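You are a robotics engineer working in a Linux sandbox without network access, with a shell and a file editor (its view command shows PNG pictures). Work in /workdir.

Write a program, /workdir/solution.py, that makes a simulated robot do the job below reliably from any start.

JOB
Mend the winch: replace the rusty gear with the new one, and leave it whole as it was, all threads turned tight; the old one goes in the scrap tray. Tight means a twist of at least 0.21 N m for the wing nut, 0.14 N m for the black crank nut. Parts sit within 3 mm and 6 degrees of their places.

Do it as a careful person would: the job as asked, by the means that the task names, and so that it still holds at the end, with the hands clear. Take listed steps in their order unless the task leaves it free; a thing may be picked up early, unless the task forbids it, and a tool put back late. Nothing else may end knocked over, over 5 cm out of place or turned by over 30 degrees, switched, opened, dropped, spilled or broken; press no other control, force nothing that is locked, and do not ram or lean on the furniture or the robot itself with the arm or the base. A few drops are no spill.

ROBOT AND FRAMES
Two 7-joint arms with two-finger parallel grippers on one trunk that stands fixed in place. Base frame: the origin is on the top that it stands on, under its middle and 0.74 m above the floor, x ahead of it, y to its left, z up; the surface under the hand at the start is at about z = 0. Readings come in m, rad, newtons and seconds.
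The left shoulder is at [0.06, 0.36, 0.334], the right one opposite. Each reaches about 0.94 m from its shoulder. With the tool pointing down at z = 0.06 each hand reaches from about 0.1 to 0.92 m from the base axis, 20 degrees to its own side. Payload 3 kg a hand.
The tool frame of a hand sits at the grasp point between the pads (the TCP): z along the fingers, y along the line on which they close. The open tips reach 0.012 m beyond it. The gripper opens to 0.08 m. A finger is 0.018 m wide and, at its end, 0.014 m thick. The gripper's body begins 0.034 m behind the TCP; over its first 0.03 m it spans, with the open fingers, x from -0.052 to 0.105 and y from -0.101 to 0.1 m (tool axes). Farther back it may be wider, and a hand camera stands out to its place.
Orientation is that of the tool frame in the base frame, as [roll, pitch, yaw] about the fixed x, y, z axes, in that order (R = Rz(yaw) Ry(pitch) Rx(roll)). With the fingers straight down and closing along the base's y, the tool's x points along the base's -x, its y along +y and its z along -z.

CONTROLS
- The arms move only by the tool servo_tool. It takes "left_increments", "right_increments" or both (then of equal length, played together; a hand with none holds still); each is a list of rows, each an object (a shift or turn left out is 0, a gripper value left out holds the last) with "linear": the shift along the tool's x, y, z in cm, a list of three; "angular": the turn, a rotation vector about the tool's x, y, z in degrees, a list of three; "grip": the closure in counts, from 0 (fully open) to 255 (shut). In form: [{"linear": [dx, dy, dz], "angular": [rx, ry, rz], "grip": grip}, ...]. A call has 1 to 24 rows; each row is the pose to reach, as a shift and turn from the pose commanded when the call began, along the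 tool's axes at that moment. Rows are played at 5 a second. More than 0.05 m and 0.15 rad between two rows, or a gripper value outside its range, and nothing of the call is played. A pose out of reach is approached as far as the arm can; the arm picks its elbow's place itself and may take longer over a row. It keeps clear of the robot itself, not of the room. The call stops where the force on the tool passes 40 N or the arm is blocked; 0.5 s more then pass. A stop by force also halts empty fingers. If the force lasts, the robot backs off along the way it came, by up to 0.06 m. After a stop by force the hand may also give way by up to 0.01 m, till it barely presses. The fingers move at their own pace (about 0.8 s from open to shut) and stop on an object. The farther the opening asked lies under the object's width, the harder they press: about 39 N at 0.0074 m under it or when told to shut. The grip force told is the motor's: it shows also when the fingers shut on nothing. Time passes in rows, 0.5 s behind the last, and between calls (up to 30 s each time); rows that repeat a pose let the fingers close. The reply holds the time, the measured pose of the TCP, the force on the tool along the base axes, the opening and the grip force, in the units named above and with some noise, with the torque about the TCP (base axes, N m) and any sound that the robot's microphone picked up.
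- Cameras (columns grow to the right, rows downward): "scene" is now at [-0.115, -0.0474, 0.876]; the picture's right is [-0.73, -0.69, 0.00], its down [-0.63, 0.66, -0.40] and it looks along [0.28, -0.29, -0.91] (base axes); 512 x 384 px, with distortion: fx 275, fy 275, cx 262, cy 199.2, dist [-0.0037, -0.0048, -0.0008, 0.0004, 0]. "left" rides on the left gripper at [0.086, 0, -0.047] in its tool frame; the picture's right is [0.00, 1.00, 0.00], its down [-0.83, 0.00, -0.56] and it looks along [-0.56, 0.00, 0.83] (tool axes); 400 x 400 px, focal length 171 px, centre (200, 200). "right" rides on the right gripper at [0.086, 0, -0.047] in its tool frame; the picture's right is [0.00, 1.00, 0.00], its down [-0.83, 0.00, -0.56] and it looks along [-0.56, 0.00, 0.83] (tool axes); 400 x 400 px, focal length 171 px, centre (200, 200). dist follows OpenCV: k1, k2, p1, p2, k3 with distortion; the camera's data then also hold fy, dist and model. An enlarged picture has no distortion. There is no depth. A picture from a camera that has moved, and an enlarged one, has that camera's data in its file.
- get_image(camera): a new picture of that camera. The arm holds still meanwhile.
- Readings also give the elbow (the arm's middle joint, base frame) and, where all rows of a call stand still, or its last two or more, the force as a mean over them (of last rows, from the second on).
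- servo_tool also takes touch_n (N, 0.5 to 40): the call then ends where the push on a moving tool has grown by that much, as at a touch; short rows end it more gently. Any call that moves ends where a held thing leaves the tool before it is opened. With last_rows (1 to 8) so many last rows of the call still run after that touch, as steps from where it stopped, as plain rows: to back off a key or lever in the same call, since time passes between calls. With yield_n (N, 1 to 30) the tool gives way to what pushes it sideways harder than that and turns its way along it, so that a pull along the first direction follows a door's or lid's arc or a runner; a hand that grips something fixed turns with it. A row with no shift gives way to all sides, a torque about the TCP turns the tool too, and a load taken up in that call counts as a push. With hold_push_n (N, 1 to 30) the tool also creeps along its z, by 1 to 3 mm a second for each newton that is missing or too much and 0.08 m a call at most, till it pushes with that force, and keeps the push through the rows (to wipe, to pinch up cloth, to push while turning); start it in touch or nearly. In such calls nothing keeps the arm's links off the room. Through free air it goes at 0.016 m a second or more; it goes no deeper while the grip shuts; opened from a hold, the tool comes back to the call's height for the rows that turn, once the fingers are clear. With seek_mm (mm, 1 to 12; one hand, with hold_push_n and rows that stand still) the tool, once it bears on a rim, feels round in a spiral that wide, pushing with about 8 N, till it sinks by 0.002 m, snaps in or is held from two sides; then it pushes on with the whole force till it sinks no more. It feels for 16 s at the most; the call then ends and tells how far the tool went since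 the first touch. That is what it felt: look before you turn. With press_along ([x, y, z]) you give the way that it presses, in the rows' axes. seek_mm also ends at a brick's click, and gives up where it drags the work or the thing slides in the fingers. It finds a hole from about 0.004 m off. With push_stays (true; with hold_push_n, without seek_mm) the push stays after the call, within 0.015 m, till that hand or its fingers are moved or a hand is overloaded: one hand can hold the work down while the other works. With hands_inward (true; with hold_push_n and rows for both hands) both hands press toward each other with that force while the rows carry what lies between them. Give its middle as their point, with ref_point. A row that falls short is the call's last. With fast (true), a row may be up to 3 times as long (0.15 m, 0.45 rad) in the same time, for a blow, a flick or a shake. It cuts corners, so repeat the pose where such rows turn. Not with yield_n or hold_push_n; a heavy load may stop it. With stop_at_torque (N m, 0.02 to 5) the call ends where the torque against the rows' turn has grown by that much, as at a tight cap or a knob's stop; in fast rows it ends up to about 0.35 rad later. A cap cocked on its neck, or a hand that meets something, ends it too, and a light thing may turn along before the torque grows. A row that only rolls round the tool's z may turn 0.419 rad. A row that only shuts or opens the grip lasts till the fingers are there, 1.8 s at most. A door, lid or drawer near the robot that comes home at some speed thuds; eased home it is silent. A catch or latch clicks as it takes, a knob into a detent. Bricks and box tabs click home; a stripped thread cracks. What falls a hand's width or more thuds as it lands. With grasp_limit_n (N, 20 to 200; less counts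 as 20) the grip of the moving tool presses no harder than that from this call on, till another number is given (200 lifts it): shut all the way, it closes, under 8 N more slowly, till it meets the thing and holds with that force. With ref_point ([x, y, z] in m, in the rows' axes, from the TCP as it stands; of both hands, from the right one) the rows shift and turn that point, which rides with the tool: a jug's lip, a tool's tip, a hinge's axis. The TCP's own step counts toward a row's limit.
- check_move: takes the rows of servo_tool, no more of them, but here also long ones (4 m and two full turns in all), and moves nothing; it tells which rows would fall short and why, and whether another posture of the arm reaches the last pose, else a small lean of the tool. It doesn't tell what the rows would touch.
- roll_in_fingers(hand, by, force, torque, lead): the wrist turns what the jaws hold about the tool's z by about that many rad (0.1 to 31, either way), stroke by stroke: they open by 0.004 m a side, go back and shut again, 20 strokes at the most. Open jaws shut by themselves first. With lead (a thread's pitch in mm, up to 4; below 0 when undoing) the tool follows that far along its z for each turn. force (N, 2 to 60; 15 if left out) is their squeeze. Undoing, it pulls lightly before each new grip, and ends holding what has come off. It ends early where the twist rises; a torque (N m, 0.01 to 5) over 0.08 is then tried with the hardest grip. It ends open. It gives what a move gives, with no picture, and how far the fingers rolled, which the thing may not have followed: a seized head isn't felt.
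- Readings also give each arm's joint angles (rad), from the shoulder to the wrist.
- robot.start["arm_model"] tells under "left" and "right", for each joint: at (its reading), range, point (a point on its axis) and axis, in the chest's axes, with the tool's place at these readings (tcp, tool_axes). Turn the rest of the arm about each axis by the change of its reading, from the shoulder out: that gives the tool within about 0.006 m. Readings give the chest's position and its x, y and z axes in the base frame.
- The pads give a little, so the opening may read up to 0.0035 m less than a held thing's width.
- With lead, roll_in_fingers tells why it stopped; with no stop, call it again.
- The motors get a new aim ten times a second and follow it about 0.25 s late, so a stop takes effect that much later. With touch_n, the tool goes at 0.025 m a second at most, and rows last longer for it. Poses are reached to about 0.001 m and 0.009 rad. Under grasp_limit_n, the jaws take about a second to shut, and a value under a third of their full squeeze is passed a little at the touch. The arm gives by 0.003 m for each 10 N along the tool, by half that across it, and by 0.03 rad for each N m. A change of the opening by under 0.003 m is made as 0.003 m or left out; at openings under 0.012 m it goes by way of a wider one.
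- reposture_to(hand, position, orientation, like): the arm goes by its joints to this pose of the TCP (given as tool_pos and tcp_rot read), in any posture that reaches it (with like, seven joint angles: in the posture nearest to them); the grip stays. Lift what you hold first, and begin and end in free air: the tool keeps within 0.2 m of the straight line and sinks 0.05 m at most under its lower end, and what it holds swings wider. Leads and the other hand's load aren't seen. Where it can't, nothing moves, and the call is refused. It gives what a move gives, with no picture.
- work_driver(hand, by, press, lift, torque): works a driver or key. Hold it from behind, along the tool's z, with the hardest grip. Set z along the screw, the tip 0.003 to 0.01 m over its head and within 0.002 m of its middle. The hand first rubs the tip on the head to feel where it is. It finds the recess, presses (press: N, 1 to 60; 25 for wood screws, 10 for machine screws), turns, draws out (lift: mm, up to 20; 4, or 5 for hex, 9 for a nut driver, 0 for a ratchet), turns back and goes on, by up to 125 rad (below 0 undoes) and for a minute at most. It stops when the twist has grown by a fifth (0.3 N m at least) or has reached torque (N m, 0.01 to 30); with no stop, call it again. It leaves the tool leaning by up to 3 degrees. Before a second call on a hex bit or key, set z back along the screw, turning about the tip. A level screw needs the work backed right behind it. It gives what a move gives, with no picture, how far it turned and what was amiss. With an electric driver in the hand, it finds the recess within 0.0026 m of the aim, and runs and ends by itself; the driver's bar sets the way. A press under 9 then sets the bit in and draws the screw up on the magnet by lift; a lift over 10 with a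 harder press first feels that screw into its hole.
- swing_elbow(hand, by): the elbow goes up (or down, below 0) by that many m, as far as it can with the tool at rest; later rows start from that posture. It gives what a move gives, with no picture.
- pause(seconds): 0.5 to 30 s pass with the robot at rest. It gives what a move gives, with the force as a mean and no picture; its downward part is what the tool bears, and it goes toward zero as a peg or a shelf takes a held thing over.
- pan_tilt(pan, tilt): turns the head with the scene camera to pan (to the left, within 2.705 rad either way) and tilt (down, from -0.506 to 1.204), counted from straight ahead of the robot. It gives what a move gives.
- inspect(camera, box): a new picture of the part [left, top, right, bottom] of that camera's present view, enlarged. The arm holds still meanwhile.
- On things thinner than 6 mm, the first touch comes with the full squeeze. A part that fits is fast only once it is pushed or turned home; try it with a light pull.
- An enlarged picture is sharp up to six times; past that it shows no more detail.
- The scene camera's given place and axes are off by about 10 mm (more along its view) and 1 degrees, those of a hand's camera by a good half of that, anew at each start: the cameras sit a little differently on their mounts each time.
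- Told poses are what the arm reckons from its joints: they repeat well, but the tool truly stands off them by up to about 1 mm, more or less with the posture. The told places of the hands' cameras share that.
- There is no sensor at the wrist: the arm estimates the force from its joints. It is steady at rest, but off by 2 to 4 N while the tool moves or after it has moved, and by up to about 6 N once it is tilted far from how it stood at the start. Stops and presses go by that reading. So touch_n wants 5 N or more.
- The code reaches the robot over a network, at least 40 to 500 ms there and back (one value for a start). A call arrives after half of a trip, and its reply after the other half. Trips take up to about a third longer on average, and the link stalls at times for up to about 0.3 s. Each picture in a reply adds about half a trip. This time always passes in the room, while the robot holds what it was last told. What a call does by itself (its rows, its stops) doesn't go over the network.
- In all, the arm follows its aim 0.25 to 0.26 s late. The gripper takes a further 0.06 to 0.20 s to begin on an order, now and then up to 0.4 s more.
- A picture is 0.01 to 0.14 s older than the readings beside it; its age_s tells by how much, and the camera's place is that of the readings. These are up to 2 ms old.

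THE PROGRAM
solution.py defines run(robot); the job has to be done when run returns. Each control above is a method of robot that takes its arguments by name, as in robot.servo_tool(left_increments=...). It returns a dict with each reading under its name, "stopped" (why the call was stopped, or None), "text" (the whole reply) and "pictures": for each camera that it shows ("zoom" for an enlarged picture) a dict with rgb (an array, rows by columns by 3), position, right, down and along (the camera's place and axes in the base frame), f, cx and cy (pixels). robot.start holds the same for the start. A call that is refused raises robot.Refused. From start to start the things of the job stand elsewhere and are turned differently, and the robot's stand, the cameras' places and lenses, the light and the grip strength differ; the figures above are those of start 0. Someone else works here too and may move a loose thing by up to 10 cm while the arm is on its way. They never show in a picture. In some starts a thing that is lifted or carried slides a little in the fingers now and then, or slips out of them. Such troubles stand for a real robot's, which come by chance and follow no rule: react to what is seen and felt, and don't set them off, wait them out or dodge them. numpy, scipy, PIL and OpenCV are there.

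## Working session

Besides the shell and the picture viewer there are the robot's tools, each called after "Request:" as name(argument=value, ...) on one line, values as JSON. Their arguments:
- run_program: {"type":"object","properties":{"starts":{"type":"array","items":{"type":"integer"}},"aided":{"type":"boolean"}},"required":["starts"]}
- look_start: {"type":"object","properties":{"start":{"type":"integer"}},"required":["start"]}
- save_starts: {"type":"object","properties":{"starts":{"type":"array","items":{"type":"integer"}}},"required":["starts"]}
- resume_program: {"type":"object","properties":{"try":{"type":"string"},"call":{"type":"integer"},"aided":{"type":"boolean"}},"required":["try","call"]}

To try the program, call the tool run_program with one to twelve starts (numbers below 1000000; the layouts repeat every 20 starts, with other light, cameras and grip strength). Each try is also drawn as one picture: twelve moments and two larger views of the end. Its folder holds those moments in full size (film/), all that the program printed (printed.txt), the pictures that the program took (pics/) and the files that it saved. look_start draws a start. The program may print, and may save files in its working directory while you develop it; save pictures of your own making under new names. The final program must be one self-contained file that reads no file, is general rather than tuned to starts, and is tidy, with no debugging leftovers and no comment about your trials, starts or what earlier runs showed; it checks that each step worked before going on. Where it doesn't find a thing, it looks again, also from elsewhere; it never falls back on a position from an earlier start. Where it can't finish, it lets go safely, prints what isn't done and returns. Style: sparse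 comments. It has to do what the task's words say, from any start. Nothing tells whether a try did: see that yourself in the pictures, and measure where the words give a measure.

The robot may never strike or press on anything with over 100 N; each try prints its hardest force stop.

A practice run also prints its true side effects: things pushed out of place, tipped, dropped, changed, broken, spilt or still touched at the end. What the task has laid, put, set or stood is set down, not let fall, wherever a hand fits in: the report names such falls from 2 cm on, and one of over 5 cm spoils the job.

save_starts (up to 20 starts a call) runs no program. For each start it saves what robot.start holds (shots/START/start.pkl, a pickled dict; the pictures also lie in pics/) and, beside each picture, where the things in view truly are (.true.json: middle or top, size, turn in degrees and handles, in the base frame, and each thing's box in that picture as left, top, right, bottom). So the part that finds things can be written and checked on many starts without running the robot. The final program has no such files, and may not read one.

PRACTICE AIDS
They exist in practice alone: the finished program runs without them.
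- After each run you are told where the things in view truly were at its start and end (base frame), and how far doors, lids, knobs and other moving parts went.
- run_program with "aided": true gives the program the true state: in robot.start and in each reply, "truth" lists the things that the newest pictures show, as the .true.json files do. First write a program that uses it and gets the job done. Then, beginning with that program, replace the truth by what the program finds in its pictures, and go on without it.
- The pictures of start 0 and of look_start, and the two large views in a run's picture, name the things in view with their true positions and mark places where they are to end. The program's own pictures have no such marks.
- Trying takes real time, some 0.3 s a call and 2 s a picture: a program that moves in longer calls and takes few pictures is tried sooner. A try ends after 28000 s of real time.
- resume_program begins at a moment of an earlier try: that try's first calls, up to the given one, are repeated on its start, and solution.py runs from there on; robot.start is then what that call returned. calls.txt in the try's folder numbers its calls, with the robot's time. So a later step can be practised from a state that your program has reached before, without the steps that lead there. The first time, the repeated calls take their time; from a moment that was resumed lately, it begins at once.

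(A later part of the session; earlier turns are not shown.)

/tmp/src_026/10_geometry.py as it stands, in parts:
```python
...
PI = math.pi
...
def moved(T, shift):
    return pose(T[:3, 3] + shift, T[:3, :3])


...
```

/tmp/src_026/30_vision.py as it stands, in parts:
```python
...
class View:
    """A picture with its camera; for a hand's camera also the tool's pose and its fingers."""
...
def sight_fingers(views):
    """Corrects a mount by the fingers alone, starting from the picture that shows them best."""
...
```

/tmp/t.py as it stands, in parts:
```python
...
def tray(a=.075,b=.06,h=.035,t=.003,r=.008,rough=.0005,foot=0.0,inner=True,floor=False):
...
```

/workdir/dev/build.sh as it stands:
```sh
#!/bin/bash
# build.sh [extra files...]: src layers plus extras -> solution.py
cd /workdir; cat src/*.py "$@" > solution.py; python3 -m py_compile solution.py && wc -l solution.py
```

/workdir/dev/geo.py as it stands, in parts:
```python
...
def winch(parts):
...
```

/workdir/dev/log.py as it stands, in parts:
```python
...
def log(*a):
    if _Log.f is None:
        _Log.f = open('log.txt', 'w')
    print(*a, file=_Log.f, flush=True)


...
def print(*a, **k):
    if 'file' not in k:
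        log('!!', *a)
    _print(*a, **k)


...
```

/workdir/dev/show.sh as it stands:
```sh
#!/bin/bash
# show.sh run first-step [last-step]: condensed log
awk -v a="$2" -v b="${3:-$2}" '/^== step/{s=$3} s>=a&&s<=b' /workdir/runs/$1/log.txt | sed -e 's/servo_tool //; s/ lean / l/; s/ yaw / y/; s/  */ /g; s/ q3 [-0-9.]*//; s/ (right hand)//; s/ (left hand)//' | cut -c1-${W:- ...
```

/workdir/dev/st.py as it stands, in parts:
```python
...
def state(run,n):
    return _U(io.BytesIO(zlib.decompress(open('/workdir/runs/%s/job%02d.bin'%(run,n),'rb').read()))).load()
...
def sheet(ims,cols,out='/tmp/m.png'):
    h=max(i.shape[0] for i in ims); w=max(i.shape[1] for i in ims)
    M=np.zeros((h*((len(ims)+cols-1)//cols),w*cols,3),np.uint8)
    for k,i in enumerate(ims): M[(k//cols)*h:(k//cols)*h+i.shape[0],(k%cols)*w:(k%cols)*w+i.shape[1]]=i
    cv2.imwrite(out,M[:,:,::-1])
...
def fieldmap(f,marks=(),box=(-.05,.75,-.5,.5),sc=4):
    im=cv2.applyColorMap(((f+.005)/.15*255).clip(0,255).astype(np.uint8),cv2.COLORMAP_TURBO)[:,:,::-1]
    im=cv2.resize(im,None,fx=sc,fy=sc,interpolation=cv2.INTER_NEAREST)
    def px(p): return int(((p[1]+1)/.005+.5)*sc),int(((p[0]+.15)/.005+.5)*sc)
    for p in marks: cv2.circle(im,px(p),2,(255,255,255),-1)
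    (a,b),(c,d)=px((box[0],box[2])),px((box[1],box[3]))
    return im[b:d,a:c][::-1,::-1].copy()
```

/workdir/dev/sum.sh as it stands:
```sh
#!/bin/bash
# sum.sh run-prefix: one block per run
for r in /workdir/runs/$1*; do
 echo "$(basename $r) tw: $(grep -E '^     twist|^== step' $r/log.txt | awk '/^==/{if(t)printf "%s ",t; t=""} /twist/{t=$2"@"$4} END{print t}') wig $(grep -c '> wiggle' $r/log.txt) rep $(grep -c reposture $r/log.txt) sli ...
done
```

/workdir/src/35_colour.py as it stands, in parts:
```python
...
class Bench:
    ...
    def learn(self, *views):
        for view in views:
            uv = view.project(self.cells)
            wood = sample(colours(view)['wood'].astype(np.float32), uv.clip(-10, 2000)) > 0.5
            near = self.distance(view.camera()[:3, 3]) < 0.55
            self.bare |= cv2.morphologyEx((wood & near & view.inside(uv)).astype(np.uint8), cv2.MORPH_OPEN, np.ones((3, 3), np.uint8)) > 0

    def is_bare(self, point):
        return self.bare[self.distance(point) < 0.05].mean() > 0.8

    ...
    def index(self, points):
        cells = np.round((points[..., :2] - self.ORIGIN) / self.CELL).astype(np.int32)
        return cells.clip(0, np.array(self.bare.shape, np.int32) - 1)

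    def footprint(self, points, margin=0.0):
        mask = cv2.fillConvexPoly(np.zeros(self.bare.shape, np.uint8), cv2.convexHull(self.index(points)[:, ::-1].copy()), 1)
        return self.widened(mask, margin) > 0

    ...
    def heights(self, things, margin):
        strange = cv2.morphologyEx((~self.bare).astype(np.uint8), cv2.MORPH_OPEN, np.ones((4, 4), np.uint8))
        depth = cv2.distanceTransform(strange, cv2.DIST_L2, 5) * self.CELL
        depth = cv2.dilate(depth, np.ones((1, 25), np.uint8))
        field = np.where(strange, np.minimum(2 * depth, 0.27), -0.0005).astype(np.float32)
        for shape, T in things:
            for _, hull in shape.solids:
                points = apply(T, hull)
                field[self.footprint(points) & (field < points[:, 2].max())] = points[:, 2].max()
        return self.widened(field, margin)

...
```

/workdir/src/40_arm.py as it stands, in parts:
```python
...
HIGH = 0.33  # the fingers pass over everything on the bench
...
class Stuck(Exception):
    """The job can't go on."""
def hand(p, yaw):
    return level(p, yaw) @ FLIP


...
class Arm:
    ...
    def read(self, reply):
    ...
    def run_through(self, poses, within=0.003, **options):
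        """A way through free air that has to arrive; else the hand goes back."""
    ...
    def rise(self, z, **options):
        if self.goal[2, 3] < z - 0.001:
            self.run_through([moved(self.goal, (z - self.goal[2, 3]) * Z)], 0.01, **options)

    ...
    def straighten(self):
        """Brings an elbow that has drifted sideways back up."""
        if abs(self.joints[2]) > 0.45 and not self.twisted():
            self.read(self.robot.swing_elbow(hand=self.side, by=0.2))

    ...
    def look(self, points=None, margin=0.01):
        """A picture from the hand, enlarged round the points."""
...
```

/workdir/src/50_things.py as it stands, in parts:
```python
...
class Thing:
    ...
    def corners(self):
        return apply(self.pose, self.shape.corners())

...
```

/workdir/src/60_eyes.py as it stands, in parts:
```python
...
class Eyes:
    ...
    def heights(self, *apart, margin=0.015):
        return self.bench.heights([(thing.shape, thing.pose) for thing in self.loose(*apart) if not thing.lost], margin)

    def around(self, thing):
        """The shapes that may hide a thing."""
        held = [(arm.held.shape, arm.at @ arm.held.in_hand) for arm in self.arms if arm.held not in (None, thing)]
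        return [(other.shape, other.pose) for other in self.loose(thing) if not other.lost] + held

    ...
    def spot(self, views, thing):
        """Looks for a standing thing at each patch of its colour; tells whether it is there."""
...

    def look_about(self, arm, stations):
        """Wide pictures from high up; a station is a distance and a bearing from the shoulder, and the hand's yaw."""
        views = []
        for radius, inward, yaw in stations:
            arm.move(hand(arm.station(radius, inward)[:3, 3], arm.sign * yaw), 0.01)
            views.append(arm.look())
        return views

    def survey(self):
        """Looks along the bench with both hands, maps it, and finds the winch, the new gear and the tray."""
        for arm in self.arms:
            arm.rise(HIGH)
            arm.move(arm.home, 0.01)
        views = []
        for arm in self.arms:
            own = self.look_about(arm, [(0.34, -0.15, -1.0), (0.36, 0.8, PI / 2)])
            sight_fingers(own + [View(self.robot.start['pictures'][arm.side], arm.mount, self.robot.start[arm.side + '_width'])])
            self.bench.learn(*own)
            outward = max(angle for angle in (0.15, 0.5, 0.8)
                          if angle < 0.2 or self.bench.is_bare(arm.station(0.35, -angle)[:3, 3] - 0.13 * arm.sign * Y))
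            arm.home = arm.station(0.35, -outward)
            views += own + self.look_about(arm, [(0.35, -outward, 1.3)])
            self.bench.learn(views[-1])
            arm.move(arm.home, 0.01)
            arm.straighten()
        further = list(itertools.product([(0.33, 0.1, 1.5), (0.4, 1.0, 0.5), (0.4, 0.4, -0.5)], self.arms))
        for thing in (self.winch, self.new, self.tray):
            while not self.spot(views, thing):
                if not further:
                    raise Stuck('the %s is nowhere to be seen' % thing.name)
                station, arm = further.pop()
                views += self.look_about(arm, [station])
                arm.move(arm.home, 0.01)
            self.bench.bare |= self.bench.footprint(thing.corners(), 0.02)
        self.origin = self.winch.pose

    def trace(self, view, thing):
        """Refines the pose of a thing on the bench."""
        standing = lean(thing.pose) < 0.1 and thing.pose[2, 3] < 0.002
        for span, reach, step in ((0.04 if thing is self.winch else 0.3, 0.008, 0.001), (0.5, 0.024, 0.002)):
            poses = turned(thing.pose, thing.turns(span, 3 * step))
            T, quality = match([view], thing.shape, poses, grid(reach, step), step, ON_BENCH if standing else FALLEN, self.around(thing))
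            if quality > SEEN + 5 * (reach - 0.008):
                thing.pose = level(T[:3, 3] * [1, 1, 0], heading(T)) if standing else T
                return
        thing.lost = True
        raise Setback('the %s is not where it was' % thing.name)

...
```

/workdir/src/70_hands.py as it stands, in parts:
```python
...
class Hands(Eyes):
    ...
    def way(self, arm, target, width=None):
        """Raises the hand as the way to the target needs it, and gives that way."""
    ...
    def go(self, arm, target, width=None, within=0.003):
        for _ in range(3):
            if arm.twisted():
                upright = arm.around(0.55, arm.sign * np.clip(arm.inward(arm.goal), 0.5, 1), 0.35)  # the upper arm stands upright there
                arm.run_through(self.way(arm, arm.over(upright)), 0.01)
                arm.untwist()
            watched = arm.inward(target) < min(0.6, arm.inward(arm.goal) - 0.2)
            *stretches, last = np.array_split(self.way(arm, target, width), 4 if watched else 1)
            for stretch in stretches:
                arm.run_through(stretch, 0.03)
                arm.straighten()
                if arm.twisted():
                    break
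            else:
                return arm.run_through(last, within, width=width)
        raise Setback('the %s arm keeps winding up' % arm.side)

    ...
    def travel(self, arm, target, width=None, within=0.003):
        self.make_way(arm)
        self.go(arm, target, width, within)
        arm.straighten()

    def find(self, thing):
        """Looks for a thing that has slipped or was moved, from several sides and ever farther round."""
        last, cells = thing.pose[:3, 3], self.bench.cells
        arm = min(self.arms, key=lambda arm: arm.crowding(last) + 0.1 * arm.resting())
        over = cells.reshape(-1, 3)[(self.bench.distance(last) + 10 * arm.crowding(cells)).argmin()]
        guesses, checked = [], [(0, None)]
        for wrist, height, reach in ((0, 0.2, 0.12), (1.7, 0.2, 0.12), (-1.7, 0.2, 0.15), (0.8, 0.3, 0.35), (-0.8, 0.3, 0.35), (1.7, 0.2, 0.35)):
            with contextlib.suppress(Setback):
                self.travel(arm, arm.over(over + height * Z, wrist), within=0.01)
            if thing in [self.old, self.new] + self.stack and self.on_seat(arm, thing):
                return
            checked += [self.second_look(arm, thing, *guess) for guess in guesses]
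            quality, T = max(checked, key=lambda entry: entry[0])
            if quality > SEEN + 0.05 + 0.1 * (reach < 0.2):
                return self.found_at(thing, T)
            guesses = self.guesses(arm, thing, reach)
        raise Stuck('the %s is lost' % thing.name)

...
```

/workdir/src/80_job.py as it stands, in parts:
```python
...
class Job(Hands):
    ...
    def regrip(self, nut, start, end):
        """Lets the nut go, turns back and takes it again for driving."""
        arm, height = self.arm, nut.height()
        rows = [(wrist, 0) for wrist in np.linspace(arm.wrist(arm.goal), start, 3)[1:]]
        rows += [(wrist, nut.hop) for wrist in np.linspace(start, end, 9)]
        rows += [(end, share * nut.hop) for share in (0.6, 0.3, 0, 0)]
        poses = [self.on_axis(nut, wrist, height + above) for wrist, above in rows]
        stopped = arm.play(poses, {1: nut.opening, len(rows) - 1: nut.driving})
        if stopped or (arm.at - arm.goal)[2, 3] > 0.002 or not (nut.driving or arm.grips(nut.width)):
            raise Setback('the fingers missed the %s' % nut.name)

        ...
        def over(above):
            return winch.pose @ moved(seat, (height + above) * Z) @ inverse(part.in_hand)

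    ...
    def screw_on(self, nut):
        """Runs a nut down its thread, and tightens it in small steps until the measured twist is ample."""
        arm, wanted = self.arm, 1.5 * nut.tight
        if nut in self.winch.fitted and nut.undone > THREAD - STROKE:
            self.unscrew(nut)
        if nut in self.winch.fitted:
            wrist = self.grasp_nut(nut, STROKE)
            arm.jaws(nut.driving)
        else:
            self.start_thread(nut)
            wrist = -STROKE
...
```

```bash
cd /workdir; python3 - <<'EOF'
def sub(f,a,b,n=1):
    s=open(f).read(); assert s.count(a)>=1,(f,a); open(f,'w').write(s.replace(a,b,n))
s=open('src/60_eyes.py').read()
i,j=s.index("    def look_about("),s.index("    def trace(")
open('src/60_eyes.py','w').write(s[:i]+s[j:])
sub('src/70_hands.py','''    def find(self, thing):''','''    def look_about(self, arm, stations):
        """Wide pictures from high up; a station is a distance and a bearing from the shoulder, and the hand's yaw."""
        views = []
        for radius, inward, yaw in stations:
            self.travel(arm, hand(arm.station(radius, inward)[:3, 3], arm.sign * yaw), within=0.01)
            views.append(arm.look())
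        return views

    def survey(self):
        """Looks along the bench with both hands, maps it, and finds the winch, the new gear and the tray."""
        for arm in self.arms:
            arm.rise(HIGH)
            arm.straighten()
        views = []
        for arm in sorted(self.arms, key=lambda arm: -arm.inward(arm.at)):
            own = self.look_about(arm, [(0.36, 0.8, PI / 2), (0.34, -0.15, -1.0)])
            sight_fingers(own + [View(self.robot.start['pictures'][arm.side], arm.mount, self.robot.start[arm.side + '_width'])])
            self.bench.learn(*own)
            outward = max(angle for angle in (0.15, 0.5, 0.8)
                          if angle < 0.2 or self.bench.is_bare(arm.station(0.35, -angle)[:3, 3] - 0.13 * arm.sign * Y))
            arm.home = arm.station(0.35, -outward)
            views += own + self.look_about(arm, [(0.35, -outward, 1.3)])
            self.bench.learn(views[-1])
        further = list(itertools.product([(0.33, 0.1, 1.5), (0.4, 1.0, 0.5), (0.4, 0.4, -0.5)], self.arms))
        for thing in (self.winch, self.new, self.tray):
            while not self.spot(views, thing):
                if not further:
                    raise Stuck('the %s is nowhere to be seen' % thing.name)
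                station, arm = further.pop()
                views += self.look_about(arm, [station])
            self.bench.bare |= self.bench.footprint(thing.corners(), 0.02)
        self.origin = self.winch.pose

    def find(self, thing):''')
sub('src/70_hands.py','''                upright = arm.around(0.55, arm.sign * np.clip(arm.inward(arm.goal), 0.5, 1), 0.35)  # the upper arm stands upright there
                arm.run_through(self.way(arm, arm.over(upright)), 0.01)
''','''                arm.run_through(self.way(arm, moved(arm.station(0.55, 0.95), 0.02 * Z)), 0.01)  # the upper arm stands upright there
''')
sub('src/35_colour.py','''        for shape, T in things:
''','''        field[np.flatnonzero(self.bare.sum(1) > 20).max(initial=0) + 1:] = 0.27  # a wall may rise behind the bench
        for shape, T in things:
''')
sub('src/80_job.py',"if stopped or (arm.at - arm.goal)[2, 3] > 0.002 or not","if stopped or (arm.at - arm.goal)[2, 3] > 0.002 and arm.force[2] > 4 or not")
sub('src/80_job.py',"1.5 * nut.tight","nut.tight + 0.12")
EOF
python3 - <<'EOF'
import sys; sys.path.insert(0,'/workdir/dev')
from st import *
ims=[]
for r in ('030_start138','030_start120','030_start129','030_start127'):
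    j=state(r,2); f=j.heights(margin=0.005); print(r,np.flatnonzero(j.bench.bare.sum(1)>20).max()*.005-.15, j.bench.bare.sum(1)[-60::4])
    ims.append(fieldmap(f,box=(-.14,.79,-.9,.9),sc=2))
sheet(ims,2)
EOF
```

```text
030_start138 0.59 [201 226 260 271 268   0   0   0   0   0   0   0   0   0   0]
030_start120 0.74 [249 200 199 195 193 190 176 171 170 170 196 212 116   0   8]
030_start129 0.765 [234 234 234 221 218 216 221 237 237 229   9   0   5  24   5]
030_start127 0.74 [234 233 233 233 232 225 217 223 217 220 222 219  24   3   4]
```

View /tmp/m.png

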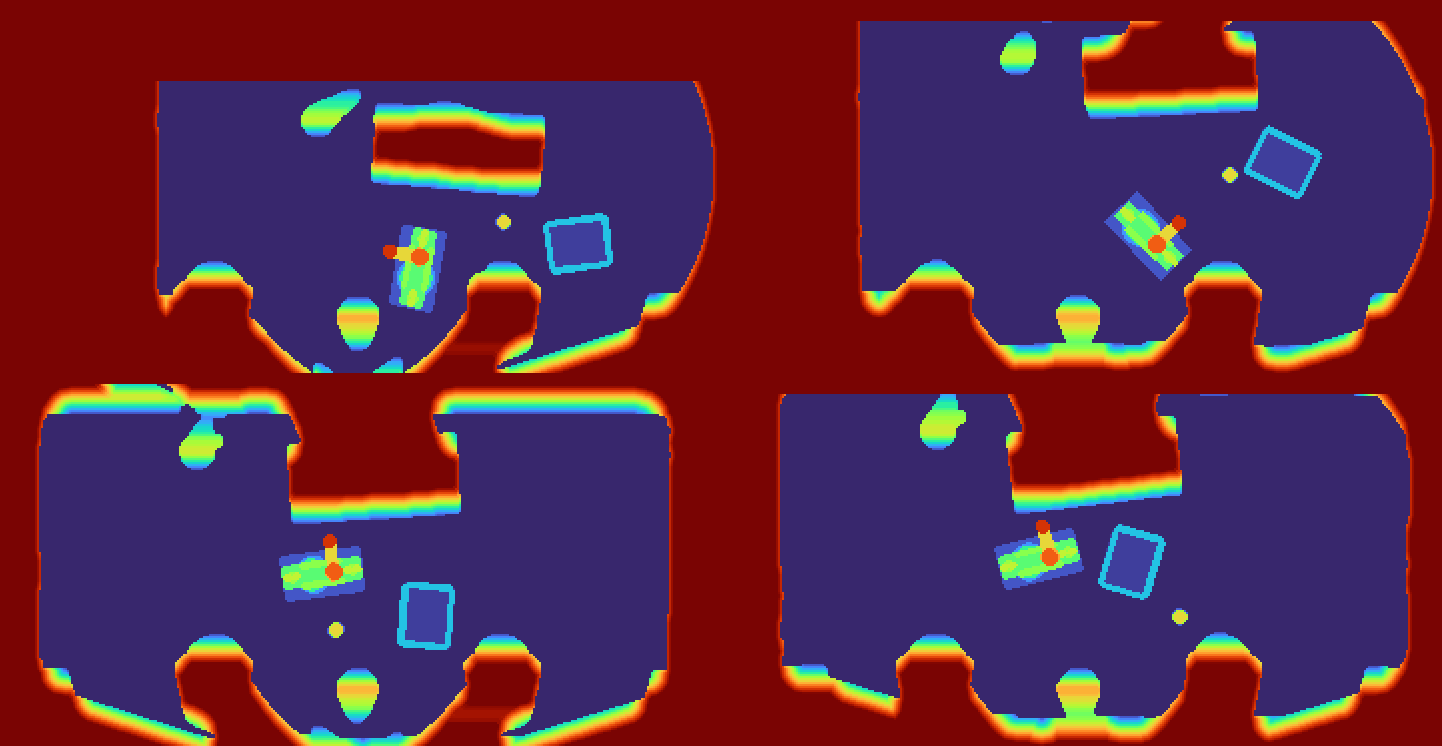

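```bash
cd /workdir; sed -i 's/self.bare.sum(1) > 20)/self.bare.sum(1) > 60)/' src/35_colour.py; dev/build.sh dev/log.py
```

```text
1937 solution.py
```

Request:
run_program(starts=[138,128,139,121,123,124,131,133,134,137], aided=true)

```text
start 138: the program ran to its end; ended at 552 s after 286 calls; force stops 0; side effects: none; picture: runs/031_start138/film.png
truly, at the start (base frame, m): winch frame middle [0.121, -0.142, 0.055], turned -10.0 degrees; new gear middle [0.236, -0.359, 0.044], turned 143.0 degrees; winch cover plate middle [0.121, -0.142, 0.06], turned -10.0 degrees; winch crank middle [0.156, -0.113, 0.106], turned -10.0 degrees; black crank nut middle [0.15, -0.148, 0.108], turned -10.0 degrees; leaflet middle [0.413, -0.246, 0.133], turned -95.0 degrees; oil can middle [0.48, 0.13, 0.093], turned -75.0 degrees; scrap tray middle [0.181, -0.546, 0.018], turned -83.0 degrees
truly, at the end (base frame, m): winch frame middle [0.238, 0.08, 0.055], turned -5.0 degrees; new gear middle [0.236, -0.359, 0.044], turned 143.0 degrees; winch cover plate middle [0.238, 0.08, 0.06], turned -5.0 degrees; winch crank middle [0.263, -0.08, 0.024], turned -90.0 degrees; wing nut middle [0.33, 0.32, 0.01], turned -60.0 degrees; wing nut middle [0.411, 0.1, 0.01], turned -30.0 degrees; black crank nut middle [0.329, 0.221, 0.008], turned 64.0 degrees; rusty gear middle [0.267, 0.077, 0.056], turned -4.0 degrees; oil can middle [0.499, 0.118, 0.093], turned -75.0 degrees; red strap hook middle [0.258, 0.766, 0.004], turned -85.0 degrees
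Trying again: the right arm fell short
Trying again: the right arm fell short
Trying again: the right arm fell short
Trying again: the right arm fell short
Trying again: the right arm fell short
Trying again: the right arm fell short
Trying again: the right arm fell short
Trying again: the right arm fell short
Trying again: the right arm fell short
Trying again: the right arm fell short
Stopped: too many setbacks. Not done: take the cover plate off, scrap the rusty gear, fit the new gear, fit the cover plate, fit the wing nut, fit the wing nut, fit the crank, fit the black nut, put the winch back, clear the hands.
steps 8

start 128: the program ran to its end; ended at 1294 s after 628 calls; force stops 0; side effects: none; picture: runs/031_start128/film.png
truly, at the start (base frame, m): winch frame middle [0.316, -0.208, 0.055], turned -95.0 degrees; new gear middle [0.185, -0.333, 0.044], turned 71.0 degrees; winch cover plate middle [0.316, -0.207, 0.06], turned -95.0 degrees; winch crank middle [0.349, -0.239, 0.106], turned -95.0 degrees; wing nut middle [0.322, -0.132, 0.067], turned -95.0 degrees; wing nut middle [0.309, -0.283, 0.067], turned -95.0 degrees; black crank nut middle [0.313, -0.236, 0.108], turned -95.0 degrees; rusty gear middle [0.314, -0.236, 0.056], turned -95.0 degrees; winch scrap top [0.367, -0.605, 0.004], turned -118.0 degrees; leaflet middle [0.528, -0.206, 0.133], turned -90.0 degrees; oil can middle [0.58, 0.18, 0.093], turned -75.0 degrees; scrap tray middle [0.367, -0.605, 0.018], turned -118.0 degrees; wire brush middle [0.57, -0.72, 0.02], turned -98.0 degrees
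truly, at the end (base frame, m): winch frame middle [0.316, -0.208, 0.055], turned -95.0 degrees; new gear middle [0.313, -0.236, 0.056], turned 144.0 degrees; winch cover plate middle [0.316, -0.209, 0.06], turned -95.0 degrees; winch crank middle [0.348, -0.241, 0.106], turned -98.0 degrees; wing nut middle [0.309, -0.283, 0.067], turned -58.0 degrees; black crank nut middle [0.313, -0.237, 0.108], turned -82.0 degrees; rusty gear middle [0.366, -0.605, 0.048], turned 152.0 degrees; winch scrap top [0.367, -0.605, 0.004], turned -118.0 degrees; scrap tray middle [0.367, -0.605, 0.018], turned -118.0 degrees; oil can middle [0.58, 0.18, 0.093], turned -75.0 degrees; wire brush middle [0.57, -0.72, 0.02], turned -98.0 degrees
The winch is mended.
steps 17

start 139: the program ran to its end; ended at 1298 s after 675 calls; force stops 1, the hardest at 40 N; side effects: none; picture: runs/031_start139/film.png
truly, at the start (base frame, m): winch frame middle [0.207, -0.067, 0.055], turned -148.0 degrees; new gear middle [0.327, -0.199, 0.044], turned -50.0 degrees; winch cover plate middle [0.207, -0.067, 0.06], turned -148.0 degrees; winch crank middle [0.201, -0.113, 0.106], turned -148.0 degrees; wing nut middle [0.142, -0.108, 0.067], turned -148.0 degrees; black crank nut middle [0.182, -0.083, 0.108], turned -148.0 degrees; rusty gear middle [0.182, -0.083, 0.056], turned -148.0 degrees; winch scrap top [0.279, -0.416, 0.004], turned -48.0 degrees; leaflet middle [0.532, -0.236, 0.133], turned -94.0 degrees; scrap tray middle [0.279, -0.416, 0.018], turned -48.0 degrees; oil can middle [0.58, 0.18, 0.093], turned -75.0 degrees
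truly, at the end (base frame, m): winch frame middle [0.209, -0.066, 0.055], turned -148.0 degrees; new gear middle [0.185, -0.081, 0.056], turned -87.0 degrees; winch cover plate middle [0.21, -0.067, 0.06], turned -148.0 degrees; winch crank middle [0.203, -0.111, 0.106], turned -149.0 degrees; wing nut middle [0.273, -0.025, 0.067], turned -44.0 degrees; wing nut middle [0.145, -0.107, 0.067], turned -76.0 degrees; black crank nut middle [0.185, -0.082, 0.108], turned -143.0 degrees; rusty gear middle [0.293, -0.406, 0.048], turned -77.0 degrees; winch scrap top [0.279, -0.416, 0.004], turned -48.0 degrees; scrap tray middle [0.279, -0.416, 0.018], turned -48.0 degrees; oil can middle [0.58, 0.18, 0.093], turned -75.0 degrees; wire brush middle [0.57, -0.72, 0.02], turned -98.0 degrees
Trying again: the winch did not follow the hand
Trying again: the left arm fell short
Trying again: the left arm fell short
Trying again: the hand was stopped on the wing nut
Trying again: the hand was stopped on the wing nut
The winch is mended.
steps 17

start 121: the program ran to its end; ended at 1159 s after 697 calls; force stops 0; side effects: none; picture: runs/031_start121/film.png
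truly, at the start (base frame, m): winch frame middle [0.261, -0.226, 0.055], turned -57.0 degrees; new gear middle [0.308, -0.413, 0.044], turned 23.0 degrees; winch cover plate middle [0.261, -0.226, 0.06], turned -57.0 degrees; winch crank middle [0.307, -0.23, 0.106], turned -57.0 degrees; wing nut middle [0.22, -0.162, 0.067], turned -57.0 degrees; wing nut middle [0.303, -0.289, 0.067], turned -57.0 degrees; black crank nut middle [0.277, -0.25, 0.108], turned -57.0 degrees; rusty gear middle [0.277, -0.25, 0.056], turned -57.0 degrees; winch scrap top [0.237, -0.622, 0.004], turned -93.0 degrees; oil can middle [0.58, 0.13, 0.093], turned -75.0 degrees; leaflet middle [0.491, -0.352, 0.133], turned -85.0 degrees; scrap tray middle [0.237, -0.622, 0.018], turned -93.0 degrees
truly, at the end (base frame, m): winch frame middle [0.268, -0.204, 0.055], turned -58.0 degrees; new gear middle [0.283, -0.229, 0.056], turned 61.0 degrees; winch cover plate middle [0.267, -0.205, 0.06], turned -58.0 degrees; winch crank middle [0.313, -0.212, 0.106], turned -61.0 degrees; wing nut middle [0.227, -0.14, 0.067], turned -49.0 degrees; wing nut middle [0.308, -0.269, 0.067], turned -68.0 degrees; black crank nut middle [0.283, -0.229, 0.108], turned -53.0 degrees; rusty gear middle [0.237, -0.622, 0.048], turned -153.0 degrees; winch scrap top [0.237, -0.623, 0.004], turned -93.0 degrees; scrap tray middle [0.237, -0.623, 0.018], turned -93.0 degrees; leaflet middle [0.547, -0.334, 0.133], turned -100.0 degrees; wire brush middle [0.57, -0.77, 0.02], turned -98.0 degrees
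Trying again: the new gear met something before it stood
Trying again: row 11 steps farther than a row can; nothing moved
The winch is mended.
steps 17

start 123: the program ran to its end; ended at 1170 s after 623 calls; force stops 1, the hardest at 48 N; side effects: none; picture: runs/031_start123/film.png
truly, at the start (base frame, m): winch frame middle [0.294, 0.166, 0.055], turned -24.0 degrees; new gear middle [0.313, 0.014, 0.044], turned 132.0 degrees; winch cover plate middle [0.294, 0.166, 0.06], turned -24.0 degrees; winch crank middle [0.335, 0.187, 0.106], turned -24.0 degrees; wing nut middle [0.224, 0.196, 0.067], turned -24.0 degrees; wing nut middle [0.364, 0.136, 0.067], turned -24.0 degrees; black crank nut middle [0.321, 0.154, 0.108], turned -24.0 degrees; winch scrap top [0.23, -0.154, 0.004], turned -162.0 degrees; leaflet middle [0.599, 0.17, 0.133], turned -84.0 degrees; oil can middle [0.63, 0.58, 0.093], turned -75.0 degrees
truly, at the end (base frame, m): winch frame middle [0.299, 0.159, 0.055], turned -23.0 degrees; new gear middle [0.325, 0.147, 0.056], turned 157.0 degrees; winch cover plate middle [0.298, 0.16, 0.06], turned -23.0 degrees; winch crank middle [0.339, 0.179, 0.106], turned -24.0 degrees; wing nut middle [0.229, 0.188, 0.067], turned -7.0 degrees; wing nut middle [0.369, 0.129, 0.067], turned -23.0 degrees; black crank nut middle [0.325, 0.148, 0.108], turned 20.0 degrees; rusty gear middle [0.246, -0.134, 0.048], turned -42.0 degrees; winch scrap top [0.23, -0.154, 0.004], turned -162.0 degrees; wire brush middle [0.62, -0.32, 0.02], turned -98.0 degrees; oil can middle [0.63, 0.58, 0.093], turned -75.0 degrees; scrap tray middle [0.23, -0.154, 0.018], turned -162.0 degrees
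The winch is mended.
steps 17

start 124: the program ran to its end; ended at 549 s after 292 calls; force stops 10, the hardest at 65 N; side effects: none; picture: runs/031_start124/film.png
truly, at the start (base frame, m): winch frame middle [0.263, 0.213, 0.055], turned -107.0 degrees; new gear middle [0.321, 0.057, 0.044], turned 31.0 degrees; winch cover plate middle [0.263, 0.213, 0.06], turned -107.0 degrees; winch crank middle [0.288, 0.175, 0.106], turned -107.0 degrees; wing nut middle [0.285, 0.286, 0.067], turned -107.0 degrees; black crank nut middle [0.254, 0.185, 0.108], turned -107.0 degrees; rusty gear middle [0.254, 0.185, 0.056], turned -107.0 degrees; winch scrap top [0.263, -0.165, 0.004], turned -174.0 degrees; leaflet middle [0.473, 0.249, 0.133], turned -94.0 degrees; oil can middle [0.63, 0.58, 0.093], turned -75.0 degrees; scrap tray middle [0.263, -0.165, 0.018], turned -174.0 degrees
truly, at the end (base frame, m): winch frame middle [0.266, 0.191, 0.055], turned -125.0 degrees; new gear middle [0.321, 0.057, 0.044], turned 31.0 degrees; winch cover plate middle [0.266, 0.191, 0.06], turned -125.0 degrees; winch crank middle [0.464, -0.04, 0.024], turned -90.0 degrees; wing nut middle [0.403, 0.048, 0.007], turned -123.0 degrees; wing nut middle [0.251, -0.02, 0.01], turned -90.0 degrees; black crank nut middle [0.21, 0.02, 0.008], turned -91.0 degrees; rusty gear middle [0.25, 0.168, 0.056], turned -124.0 degrees; winch scrap top [0.263, -0.165, 0.004], turned -174.0 degrees; leaflet middle [0.591, 0.225, 0.133], turned -81.0 degrees; oil can middle [0.63, 0.58, 0.093], turned -75.0 degrees
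Trying again: the right arm met something on its way
Trying again: the right arm met something on its way
Trying again: the right arm met something on its way
Trying again: the right arm met something on its way
Trying again: the right arm met something on its way
Trying again: the right arm met something on its way
Trying again: the right arm met something on its way
Trying again: the right arm met something on its way
Stopped: too many setbacks. Not done: take the wing nut off, take the cover plate off, scrap the rusty gear, fit the new gear, fit the cover plate, fit the wing nut, fit the wing nut, fit the crank, fit the black nut, put the winch back, clear the hands.
steps 7

start 131: the program ran to its end; ended at 1348 s after 636 calls; force stops 0; side effects: none; picture: runs/031_start131/film.png
truly, at the start (base frame, m): winch frame middle [0.236, 0.117, 0.055], turned -56.0 degrees; new gear middle [0.408, -0.019, 0.044], turned -113.0 degrees; winch cover plate middle [0.236, 0.117, 0.06], turned -56.0 degrees; winch crank middle [0.281, 0.113, 0.106], turned -56.0 degrees; wing nut middle [0.194, 0.181, 0.067], turned -56.0 degrees; wing nut middle [0.278, 0.054, 0.067], turned -56.0 degrees; black crank nut middle [0.252, 0.093, 0.108], turned -56.0 degrees; rusty gear middle [0.252, 0.093, 0.056], turned -56.0 degrees; winch scrap top [0.233, -0.161, 0.004], turned -38.0 degrees; leaflet middle [0.592, -0.148, 0.133], turned -86.0 degrees; oil can middle [0.63, 0.38, 0.093], turned -75.0 degrees
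truly, at the end (base frame, m): winch frame middle [0.241, 0.117, 0.055], turned -57.0 degrees; new gear middle [0.256, 0.092, 0.056], turned -117.0 degrees; winch cover plate middle [0.24, 0.117, 0.06], turned -58.0 degrees; winch crank middle [0.286, 0.111, 0.106], turned -58.0 degrees; wing nut middle [0.2, 0.18, 0.067], turned -22.0 degrees; wing nut middle [0.282, 0.053, 0.067], turned -35.0 degrees; black crank nut middle [0.256, 0.092, 0.108], turned -46.0 degrees; rusty gear middle [0.244, -0.15, 0.048], turned -68.0 degrees; winch scrap top [0.233, -0.161, 0.004], turned -38.0 degrees; oil can middle [0.63, 0.38, 0.093], turned -75.0 degrees; wire brush middle [0.62, -0.52, 0.02], turned -98.0 degrees
Trying again: row 11 steps farther than a row can; nothing moved
The winch is mended.
steps 17

start 133: the program ran to its end; ended at 1341 s after 702 calls; force stops 0; side effects: none; picture: runs/031_start133/film.png
truly, at the start (base frame, m): winch frame middle [0.213, 0.085, 0.055], turned -80.0 degrees; new gear middle [0.339, 0.052, 0.044], turned -90.0 degrees; winch cover plate middle [0.213, 0.085, 0.06], turned -80.0 degrees; winch crank middle [0.253, 0.062, 0.106], turned -80.0 degrees; black crank nut middle [0.218, 0.056, 0.108], turned -80.0 degrees; winch scrap top [0.262, -0.136, 0.004], turned 72.0 degrees; leaflet middle [0.501, 0.188, 0.133], turned -89.0 degrees; oil can middle [0.63, 0.58, 0.093], turned -75.0 degrees; wire brush middle [0.62, -0.32, 0.02], turned -98.0 degrees
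truly, at the end (base frame, m): winch frame middle [0.212, 0.079, 0.055], turned -87.0 degrees; new gear middle [0.213, 0.05, 0.056], turned -89.0 degrees; winch cover plate middle [0.211, 0.079, 0.06], turned -87.0 degrees; winch crank middle [0.248, 0.05, 0.106], turned -90.0 degrees; wing nut middle [0.216, 0.003, 0.067], turned 161.0 degrees; black crank nut middle [0.214, 0.05, 0.108], turned 94.0 degrees; rusty gear middle [0.269, -0.114, 0.048], turned -108.0 degrees; winch scrap top [0.262, -0.136, 0.004], turned 72.0 degrees; wire brush middle [0.62, -0.32, 0.02], turned -98.0 degrees; oil can middle [0.63, 0.58, 0.093], turned -75.0 degrees; scrap tray middle [0.262, -0.136, 0.018], turned 72.0 degrees
Trying again: the winch is not where it was
The winch is mended.
steps 17

start 134: the program ran to its end; ended at 1222 s after 687 calls; force stops 0; side effects: none; picture: runs/031_start134/film.png
truly, at the start (base frame, m): winch frame middle [0.28, 0.259, 0.055], turned -96.0 degrees; new gear middle [0.279, 0.032, 0.044], turned -66.0 degrees; winch cover plate middle [0.28, 0.259, 0.06], turned -96.0 degrees; winch crank middle [0.312, 0.226, 0.106], turned -96.0 degrees; wing nut middle [0.289, 0.335, 0.067], turned -96.0 degrees; black crank nut middle [0.277, 0.23, 0.108], turned -96.0 degrees; rusty gear middle [0.277, 0.23, 0.056], turned -96.0 degrees; winch scrap top [0.246, -0.18, 0.004], turned -118.0 degrees; leaflet middle [0.545, 0.156, 0.133], turned -99.0 degrees; oil can middle [0.63, 0.58, 0.093], turned -75.0 degrees
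truly, at the end (base frame, m): winch frame middle [0.288, 0.256, 0.055], turned -98.0 degrees; new gear middle [0.284, 0.228, 0.056], turned -38.0 degrees; winch cover plate middle [0.288, 0.256, 0.06], turned -98.0 degrees; winch crank middle [0.319, 0.222, 0.106], turned -99.0 degrees; wing nut middle [0.299, 0.331, 0.067], turned 154.0 degrees; wing nut middle [0.278, 0.181, 0.067], turned -30.0 degrees; black crank nut middle [0.284, 0.227, 0.108], turned -101.0 degrees; rusty gear middle [0.271, -0.168, 0.048], turned -117.0 degrees; winch scrap top [0.246, -0.18, 0.004], turned -118.0 degrees; wire brush middle [0.62, -0.32, 0.02], turned -98.0 degrees; scrap tray middle [0.246, -0.18, 0.018], turned -118.0 degrees; oil can middle [0.63, 0.58, 0.093], turned -75.0 degrees
Trying again: the winch did not follow the hand
Trying again: the wing nut is not where it was
The winch is mended.
steps 17

start 137: the program ran to its end; ended at 1308 s after 704 calls; force stops 0; side effects: none; picture: runs/031_start137/film.png
truly, at the start (base frame, m): winch frame middle [0.297, 0.178, 0.055], turned -73.0 degrees; new gear middle [0.429, -0.031, 0.044], turned 134.0 degrees; winch cover plate middle [0.297, 0.178, 0.06], turned -73.0 degrees; winch crank middle [0.339, 0.161, 0.106], turned -73.0 degrees; wing nut middle [0.274, 0.251, 0.067], turned -73.0 degrees; black crank nut middle [0.305, 0.151, 0.108], turned -73.0 degrees; winch scrap top [0.194, -0.086, 0.004], turned -137.0 degrees; leaflet middle [0.585, 0.08, 0.133], turned -86.0 degrees; oil can middle [0.63, 0.48, 0.093], turned -75.0 degrees
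truly, at the end (base frame, m): winch frame middle [0.313, 0.168, 0.055], turned -70.0 degrees; new gear middle [0.322, 0.141, 0.056], turned 170.0 degrees; winch cover plate middle [0.313, 0.169, 0.06], turned -70.0 degrees; winch crank middle [0.356, 0.153, 0.106], turned -71.0 degrees; wing nut middle [0.287, 0.24, 0.067], turned -29.0 degrees; wing nut middle [0.339, 0.097, 0.067], turned -44.0 degrees; black crank nut middle [0.323, 0.141, 0.108], turned 108.0 degrees; rusty gear middle [0.212, -0.072, 0.048], turned -47.0 degrees; winch scrap top [0.194, -0.086, 0.004], turned -137.0 degrees; wire brush middle [0.62, -0.42, 0.02], turned -98.0 degrees
Trying again: the wing nut is not where it was
Trying again: the fingers missed the wing nut
Trying again: the fingers missed the wing nut
The winch is mended.
steps 17
```

```bash
cd /workdir; dev/sum.sh 031; cat > dev/ctx.sh <<'EOF'
#!/bin/bash
# ctx.sh run pattern nth before after
n=$(grep -nE "$2" /workdir/runs/$1/log.txt | sed -n "${3:-1}p" | cut -d: -f1)
sed -n "$((n-${4:-8})),$((n+${5:-3}))p" /workdir/runs/$1/log.txt | grep -v "${X:-^        T}" | sed -e 's/servo_tool //; s/ lean / l/; s/ yaw / y/; s/  */ /g; s/ (right hand)//; s/ (left hand)//; s/ ey [-0-9.]*//; s/ tq [-0-9.]*//; s/ q7 [-0-9.]*//; s/the force on the tool passed its//; s/(the readings are.*//' | cut -c1-${W:-190}
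EOF
chmod +x dev/ctx.sh; W=170 dev/show.sh 031_start124 2 2 | grep -v "^ T [^wl]" | head -30;  dev/ctx.sh 031_start124 'limit at' 1 10 6
```

```text
031_start121 tw: 0.36@-23 0.44@-52 0.46@-7  wig 5 rep 0 slid 0/4 short 30 minq  0.47  0.63  0.64   
031_start123 tw: 0.40@-41 0.40@-41 0.36@-30  wig 2 rep 0 slid 0/3 short 0 minq  0.57  0.60  0.66   limit at 48 N 
031_start124 tw:  wig 0 rep 0 slid 0/21 short 4 minq  0.58  0.64  0.64   limit at 40 N limit at 49 N limit at 56 N limit at 52 N limit at 64 N limit at 54 N limit at 48 N limit at 65 N limit at 64 N limit at 61 N 
031_start128 tw: 0.42@-35 0.37@-40 0.27@2  wig 1 rep 0 slid 1/4 short 30 minq  0.57  0.64  0.70   
031_start131 tw: 0.75@-48 0.53@-54 0.50@2  wig 7 rep 2 slid 0/3 short 0 minq  0.55  0.57  0.62   
031_start133 tw: 0.66@-53 0.52@-47 0.40@-17  wig 2 rep 3 slid 3/7 short 0 minq  0.53  0.54  0.55   
031_start134 tw: 0.48@-42 0.48@-42 0.39@-16  wig 0 rep 1 slid 0/4 short 0 minq  0.01  0.46  0.63   
031_start137 tw: 0.56@-60 0.72@-54 0.30@-6  wig 4 rep 0 slid 2/24 short 0 minq  0.01  0.62  0.67   
031_start138 tw:  wig 0 rep 0 slid 1/3 short 0 minq  0.39  0.71  0.72   
031_start139 tw: 0.39@-37 0.49@-51 0.29@-6  wig 1 rep 1 slid 0/3 short 10 minq  0.55  0.57  0.58   limit at 40 N 
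== step 2 make_room after call 31
 > slide_winch 
 > choose winch 
 #32 left_=11 t63 [303.9 611.0 330.0] y1.1 l0.2 f[ 0. -2. 1.] tq 0.29 w 80.0 q7 -0.84 q2 -0.63 ey 0.26
 #33 check_move right=21 right hand would fall short: row 9 (row 9: the arm would meet the other arm; short by 0.012 m and 0.0 rad; another posture of the arm reaches the
 #34 check_move right=21 right hand would fall short: row 9 (row 9: the arm would meet the other arm; short by 0.012 m and 0.0 rad; another posture of the arm reaches the
 #35 check_move left_=21 left hand would fall short: row 4, 5, 6, 7, 8, 9, 10, 11, 12, 13, 14, 15, 16, 17, 18, 19, 20, 21 (row 4: joint 2, 4 at its end (1 is at the shoul
 #36 check_move left_=21 left hand would fall short: row 4, 5, 6, 7, 8, 9, 10, 11, 12, 13, 14, 15, 16, 17, 18, 19, 20, 21 (row 4: joint 2, 4 at its end (1 is at the shoul
 #37 check_move right=21 every row is in reach
 plan ('right', '[-40.0 0.0 68.0] y0.0 l11.5', '[263.5 189.3 -0.0] yaw -127.6 lean 0.0')
 > grasp right winch 
 #38 right=24 t69 [311.6 71.3 135.1] y-155.8 l8.5 f[-0. -3. 0.] tq 0.07 w 65.0 q7 -2.69 q2 0.24 ey -0.22
 #39 right=7 t72 [275.4 252.3 135.6] y-107.4 l11.5 f[ 0. -2. -0.] tq -0.03 w 65.0 q7 -2.90 q2 0.77 ey -0.15
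 #40 swing_elbow hand=right by=0.2 t73 [275.4 251.6 135.2] y-107.6 l11.4 f[-0. -2. -1.] tq -0.08 w 65.0 q7 -2.90 q2 0.76 ey -0.15
 #42 inspect camer=right box=[82, 71, 350, 339]
 match n3034 [263.3 213.6 -0.0] y-107.4 l0.0 q 0.64 (1.4s)
 #43 right=1 t76 [275.4 251.6 135.2] y-107.6 l11.4 f[-0. -2. -1.] tq -0.09 w 65.0 q7 -2.90 q2 0.76 ey -0.15
 #44 right=2 t76 [275.0 252.1 92.9] y-107.5 l11.4 f[ 0. -1. 1.] tq -0.02 w 65.0 q7 -2.88 q2 0.83 ey -0.14
 #46 inspect camer=right box=[62, 84, 377, 399]
 match n3034 [263.2 213.6 -0.0] y-107.4 l0.0 q 0.58 (1.3s)
 #47 right=1 t79 [275.3 251.8 92.7] y-107.6 l11.4 f[ 0. -1. 1.] tq -0.01 w 65.0 q7 -2.88 q2 0.83 ey -0.14
 #48 right=5 touch=8 t80 [276.0 251.9 68.1] y-107.6 l11.4 f[ 2. -1. 2.] tq 0.03 w 65.0 q7 -2.87 q2 0.88 ey -0.13
 #49 right=1 t82 [275.1 252.2 68.5] y-107.5 l11.4 f[ 0. -0. 1.] tq 0.03 w 51.7 q7 -2.87 q2 0.88 ey -0.13
 #50 right=8 t84 [288.0 223.1 69.3] y-126.3 l10.9 f[4. 9. 0.] tq 0.68 w 52.0 q7 -2.63 q2 0.80 ey -0.15
 #51 right=1 t86 [288.0 223.1 69.3] y-126.2 l10.9 f[-2. -0. -1.] tq -0.11 w 65.8 q7 -2.63 q2 0.80 ey -0.15
 #52 right=1 t86 [286.8 220.4 97.7] y-127.8 l11.5 f[ 0. -1. -1.] tq -0.06 w 65.8 q7 -2.62 q2 0.74 ey -0.16
 #54 inspect camer=right box=[57, 75, 381, 399]
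 T winch frame [0.266, 0.192, 0.055] y-125.0 t0 z0.0
 T winch cover plate [0.266, 0.192, 0.06] y-125.0 t0 z0.054
 T winch crank [0.279, 0.149, 0.106] y-124.0 t2 z0.08
 > trace_held right
 #108 inspect camer=right box=[125, 213, 258, 346]
 nominal q 0.87 [210.0 19.6 27.4] y60.3 l0.1
 match n132 [209.6 18.9 27.7] y60.3 l0.7 q 0.86 (0.1s)
 hold [0.0 0.0 15.5] y0.0 l0.0 slid False change [0. 0. 0.] [0. 0. 0.] world [210.1 19.7 27.7] yaw 60.3 lean 0.0
 #109 right=1 t218 [210.1 19.7 43.2] y60.3 l0.0 f[ 2. -0. -1.] w 28.5 q3 -0.05 q2 0.29
 #110 right=8 touch=6 t220 [210.0 20.4 15.9] y59.8 l0.0 f[-2. -1. 2.] w 28.5 q3 -0.03 q2 0.39 STOP row 8:  limit at 40 N 
 #111 right=1 t221 [210.0 20.4 15.7] y59.8 l0.0 f[ 1. -2. 2.] w 42.4 q3 -0.03 q2 0.39
 #112 right=1 t222 [210.2 19.7 45.9] y59.8 l0.0 f[-2. -1. -1.] w 42.4 q3 -0.06 q2 0.28
 #114 inspect camer=right box=[135, 180, 253, 298]
 match n132 [210.1 19.9 -0.0] y59.8 l0.0 q 0.79 (0.1s)
== step 5 take_off crank after call 114
```

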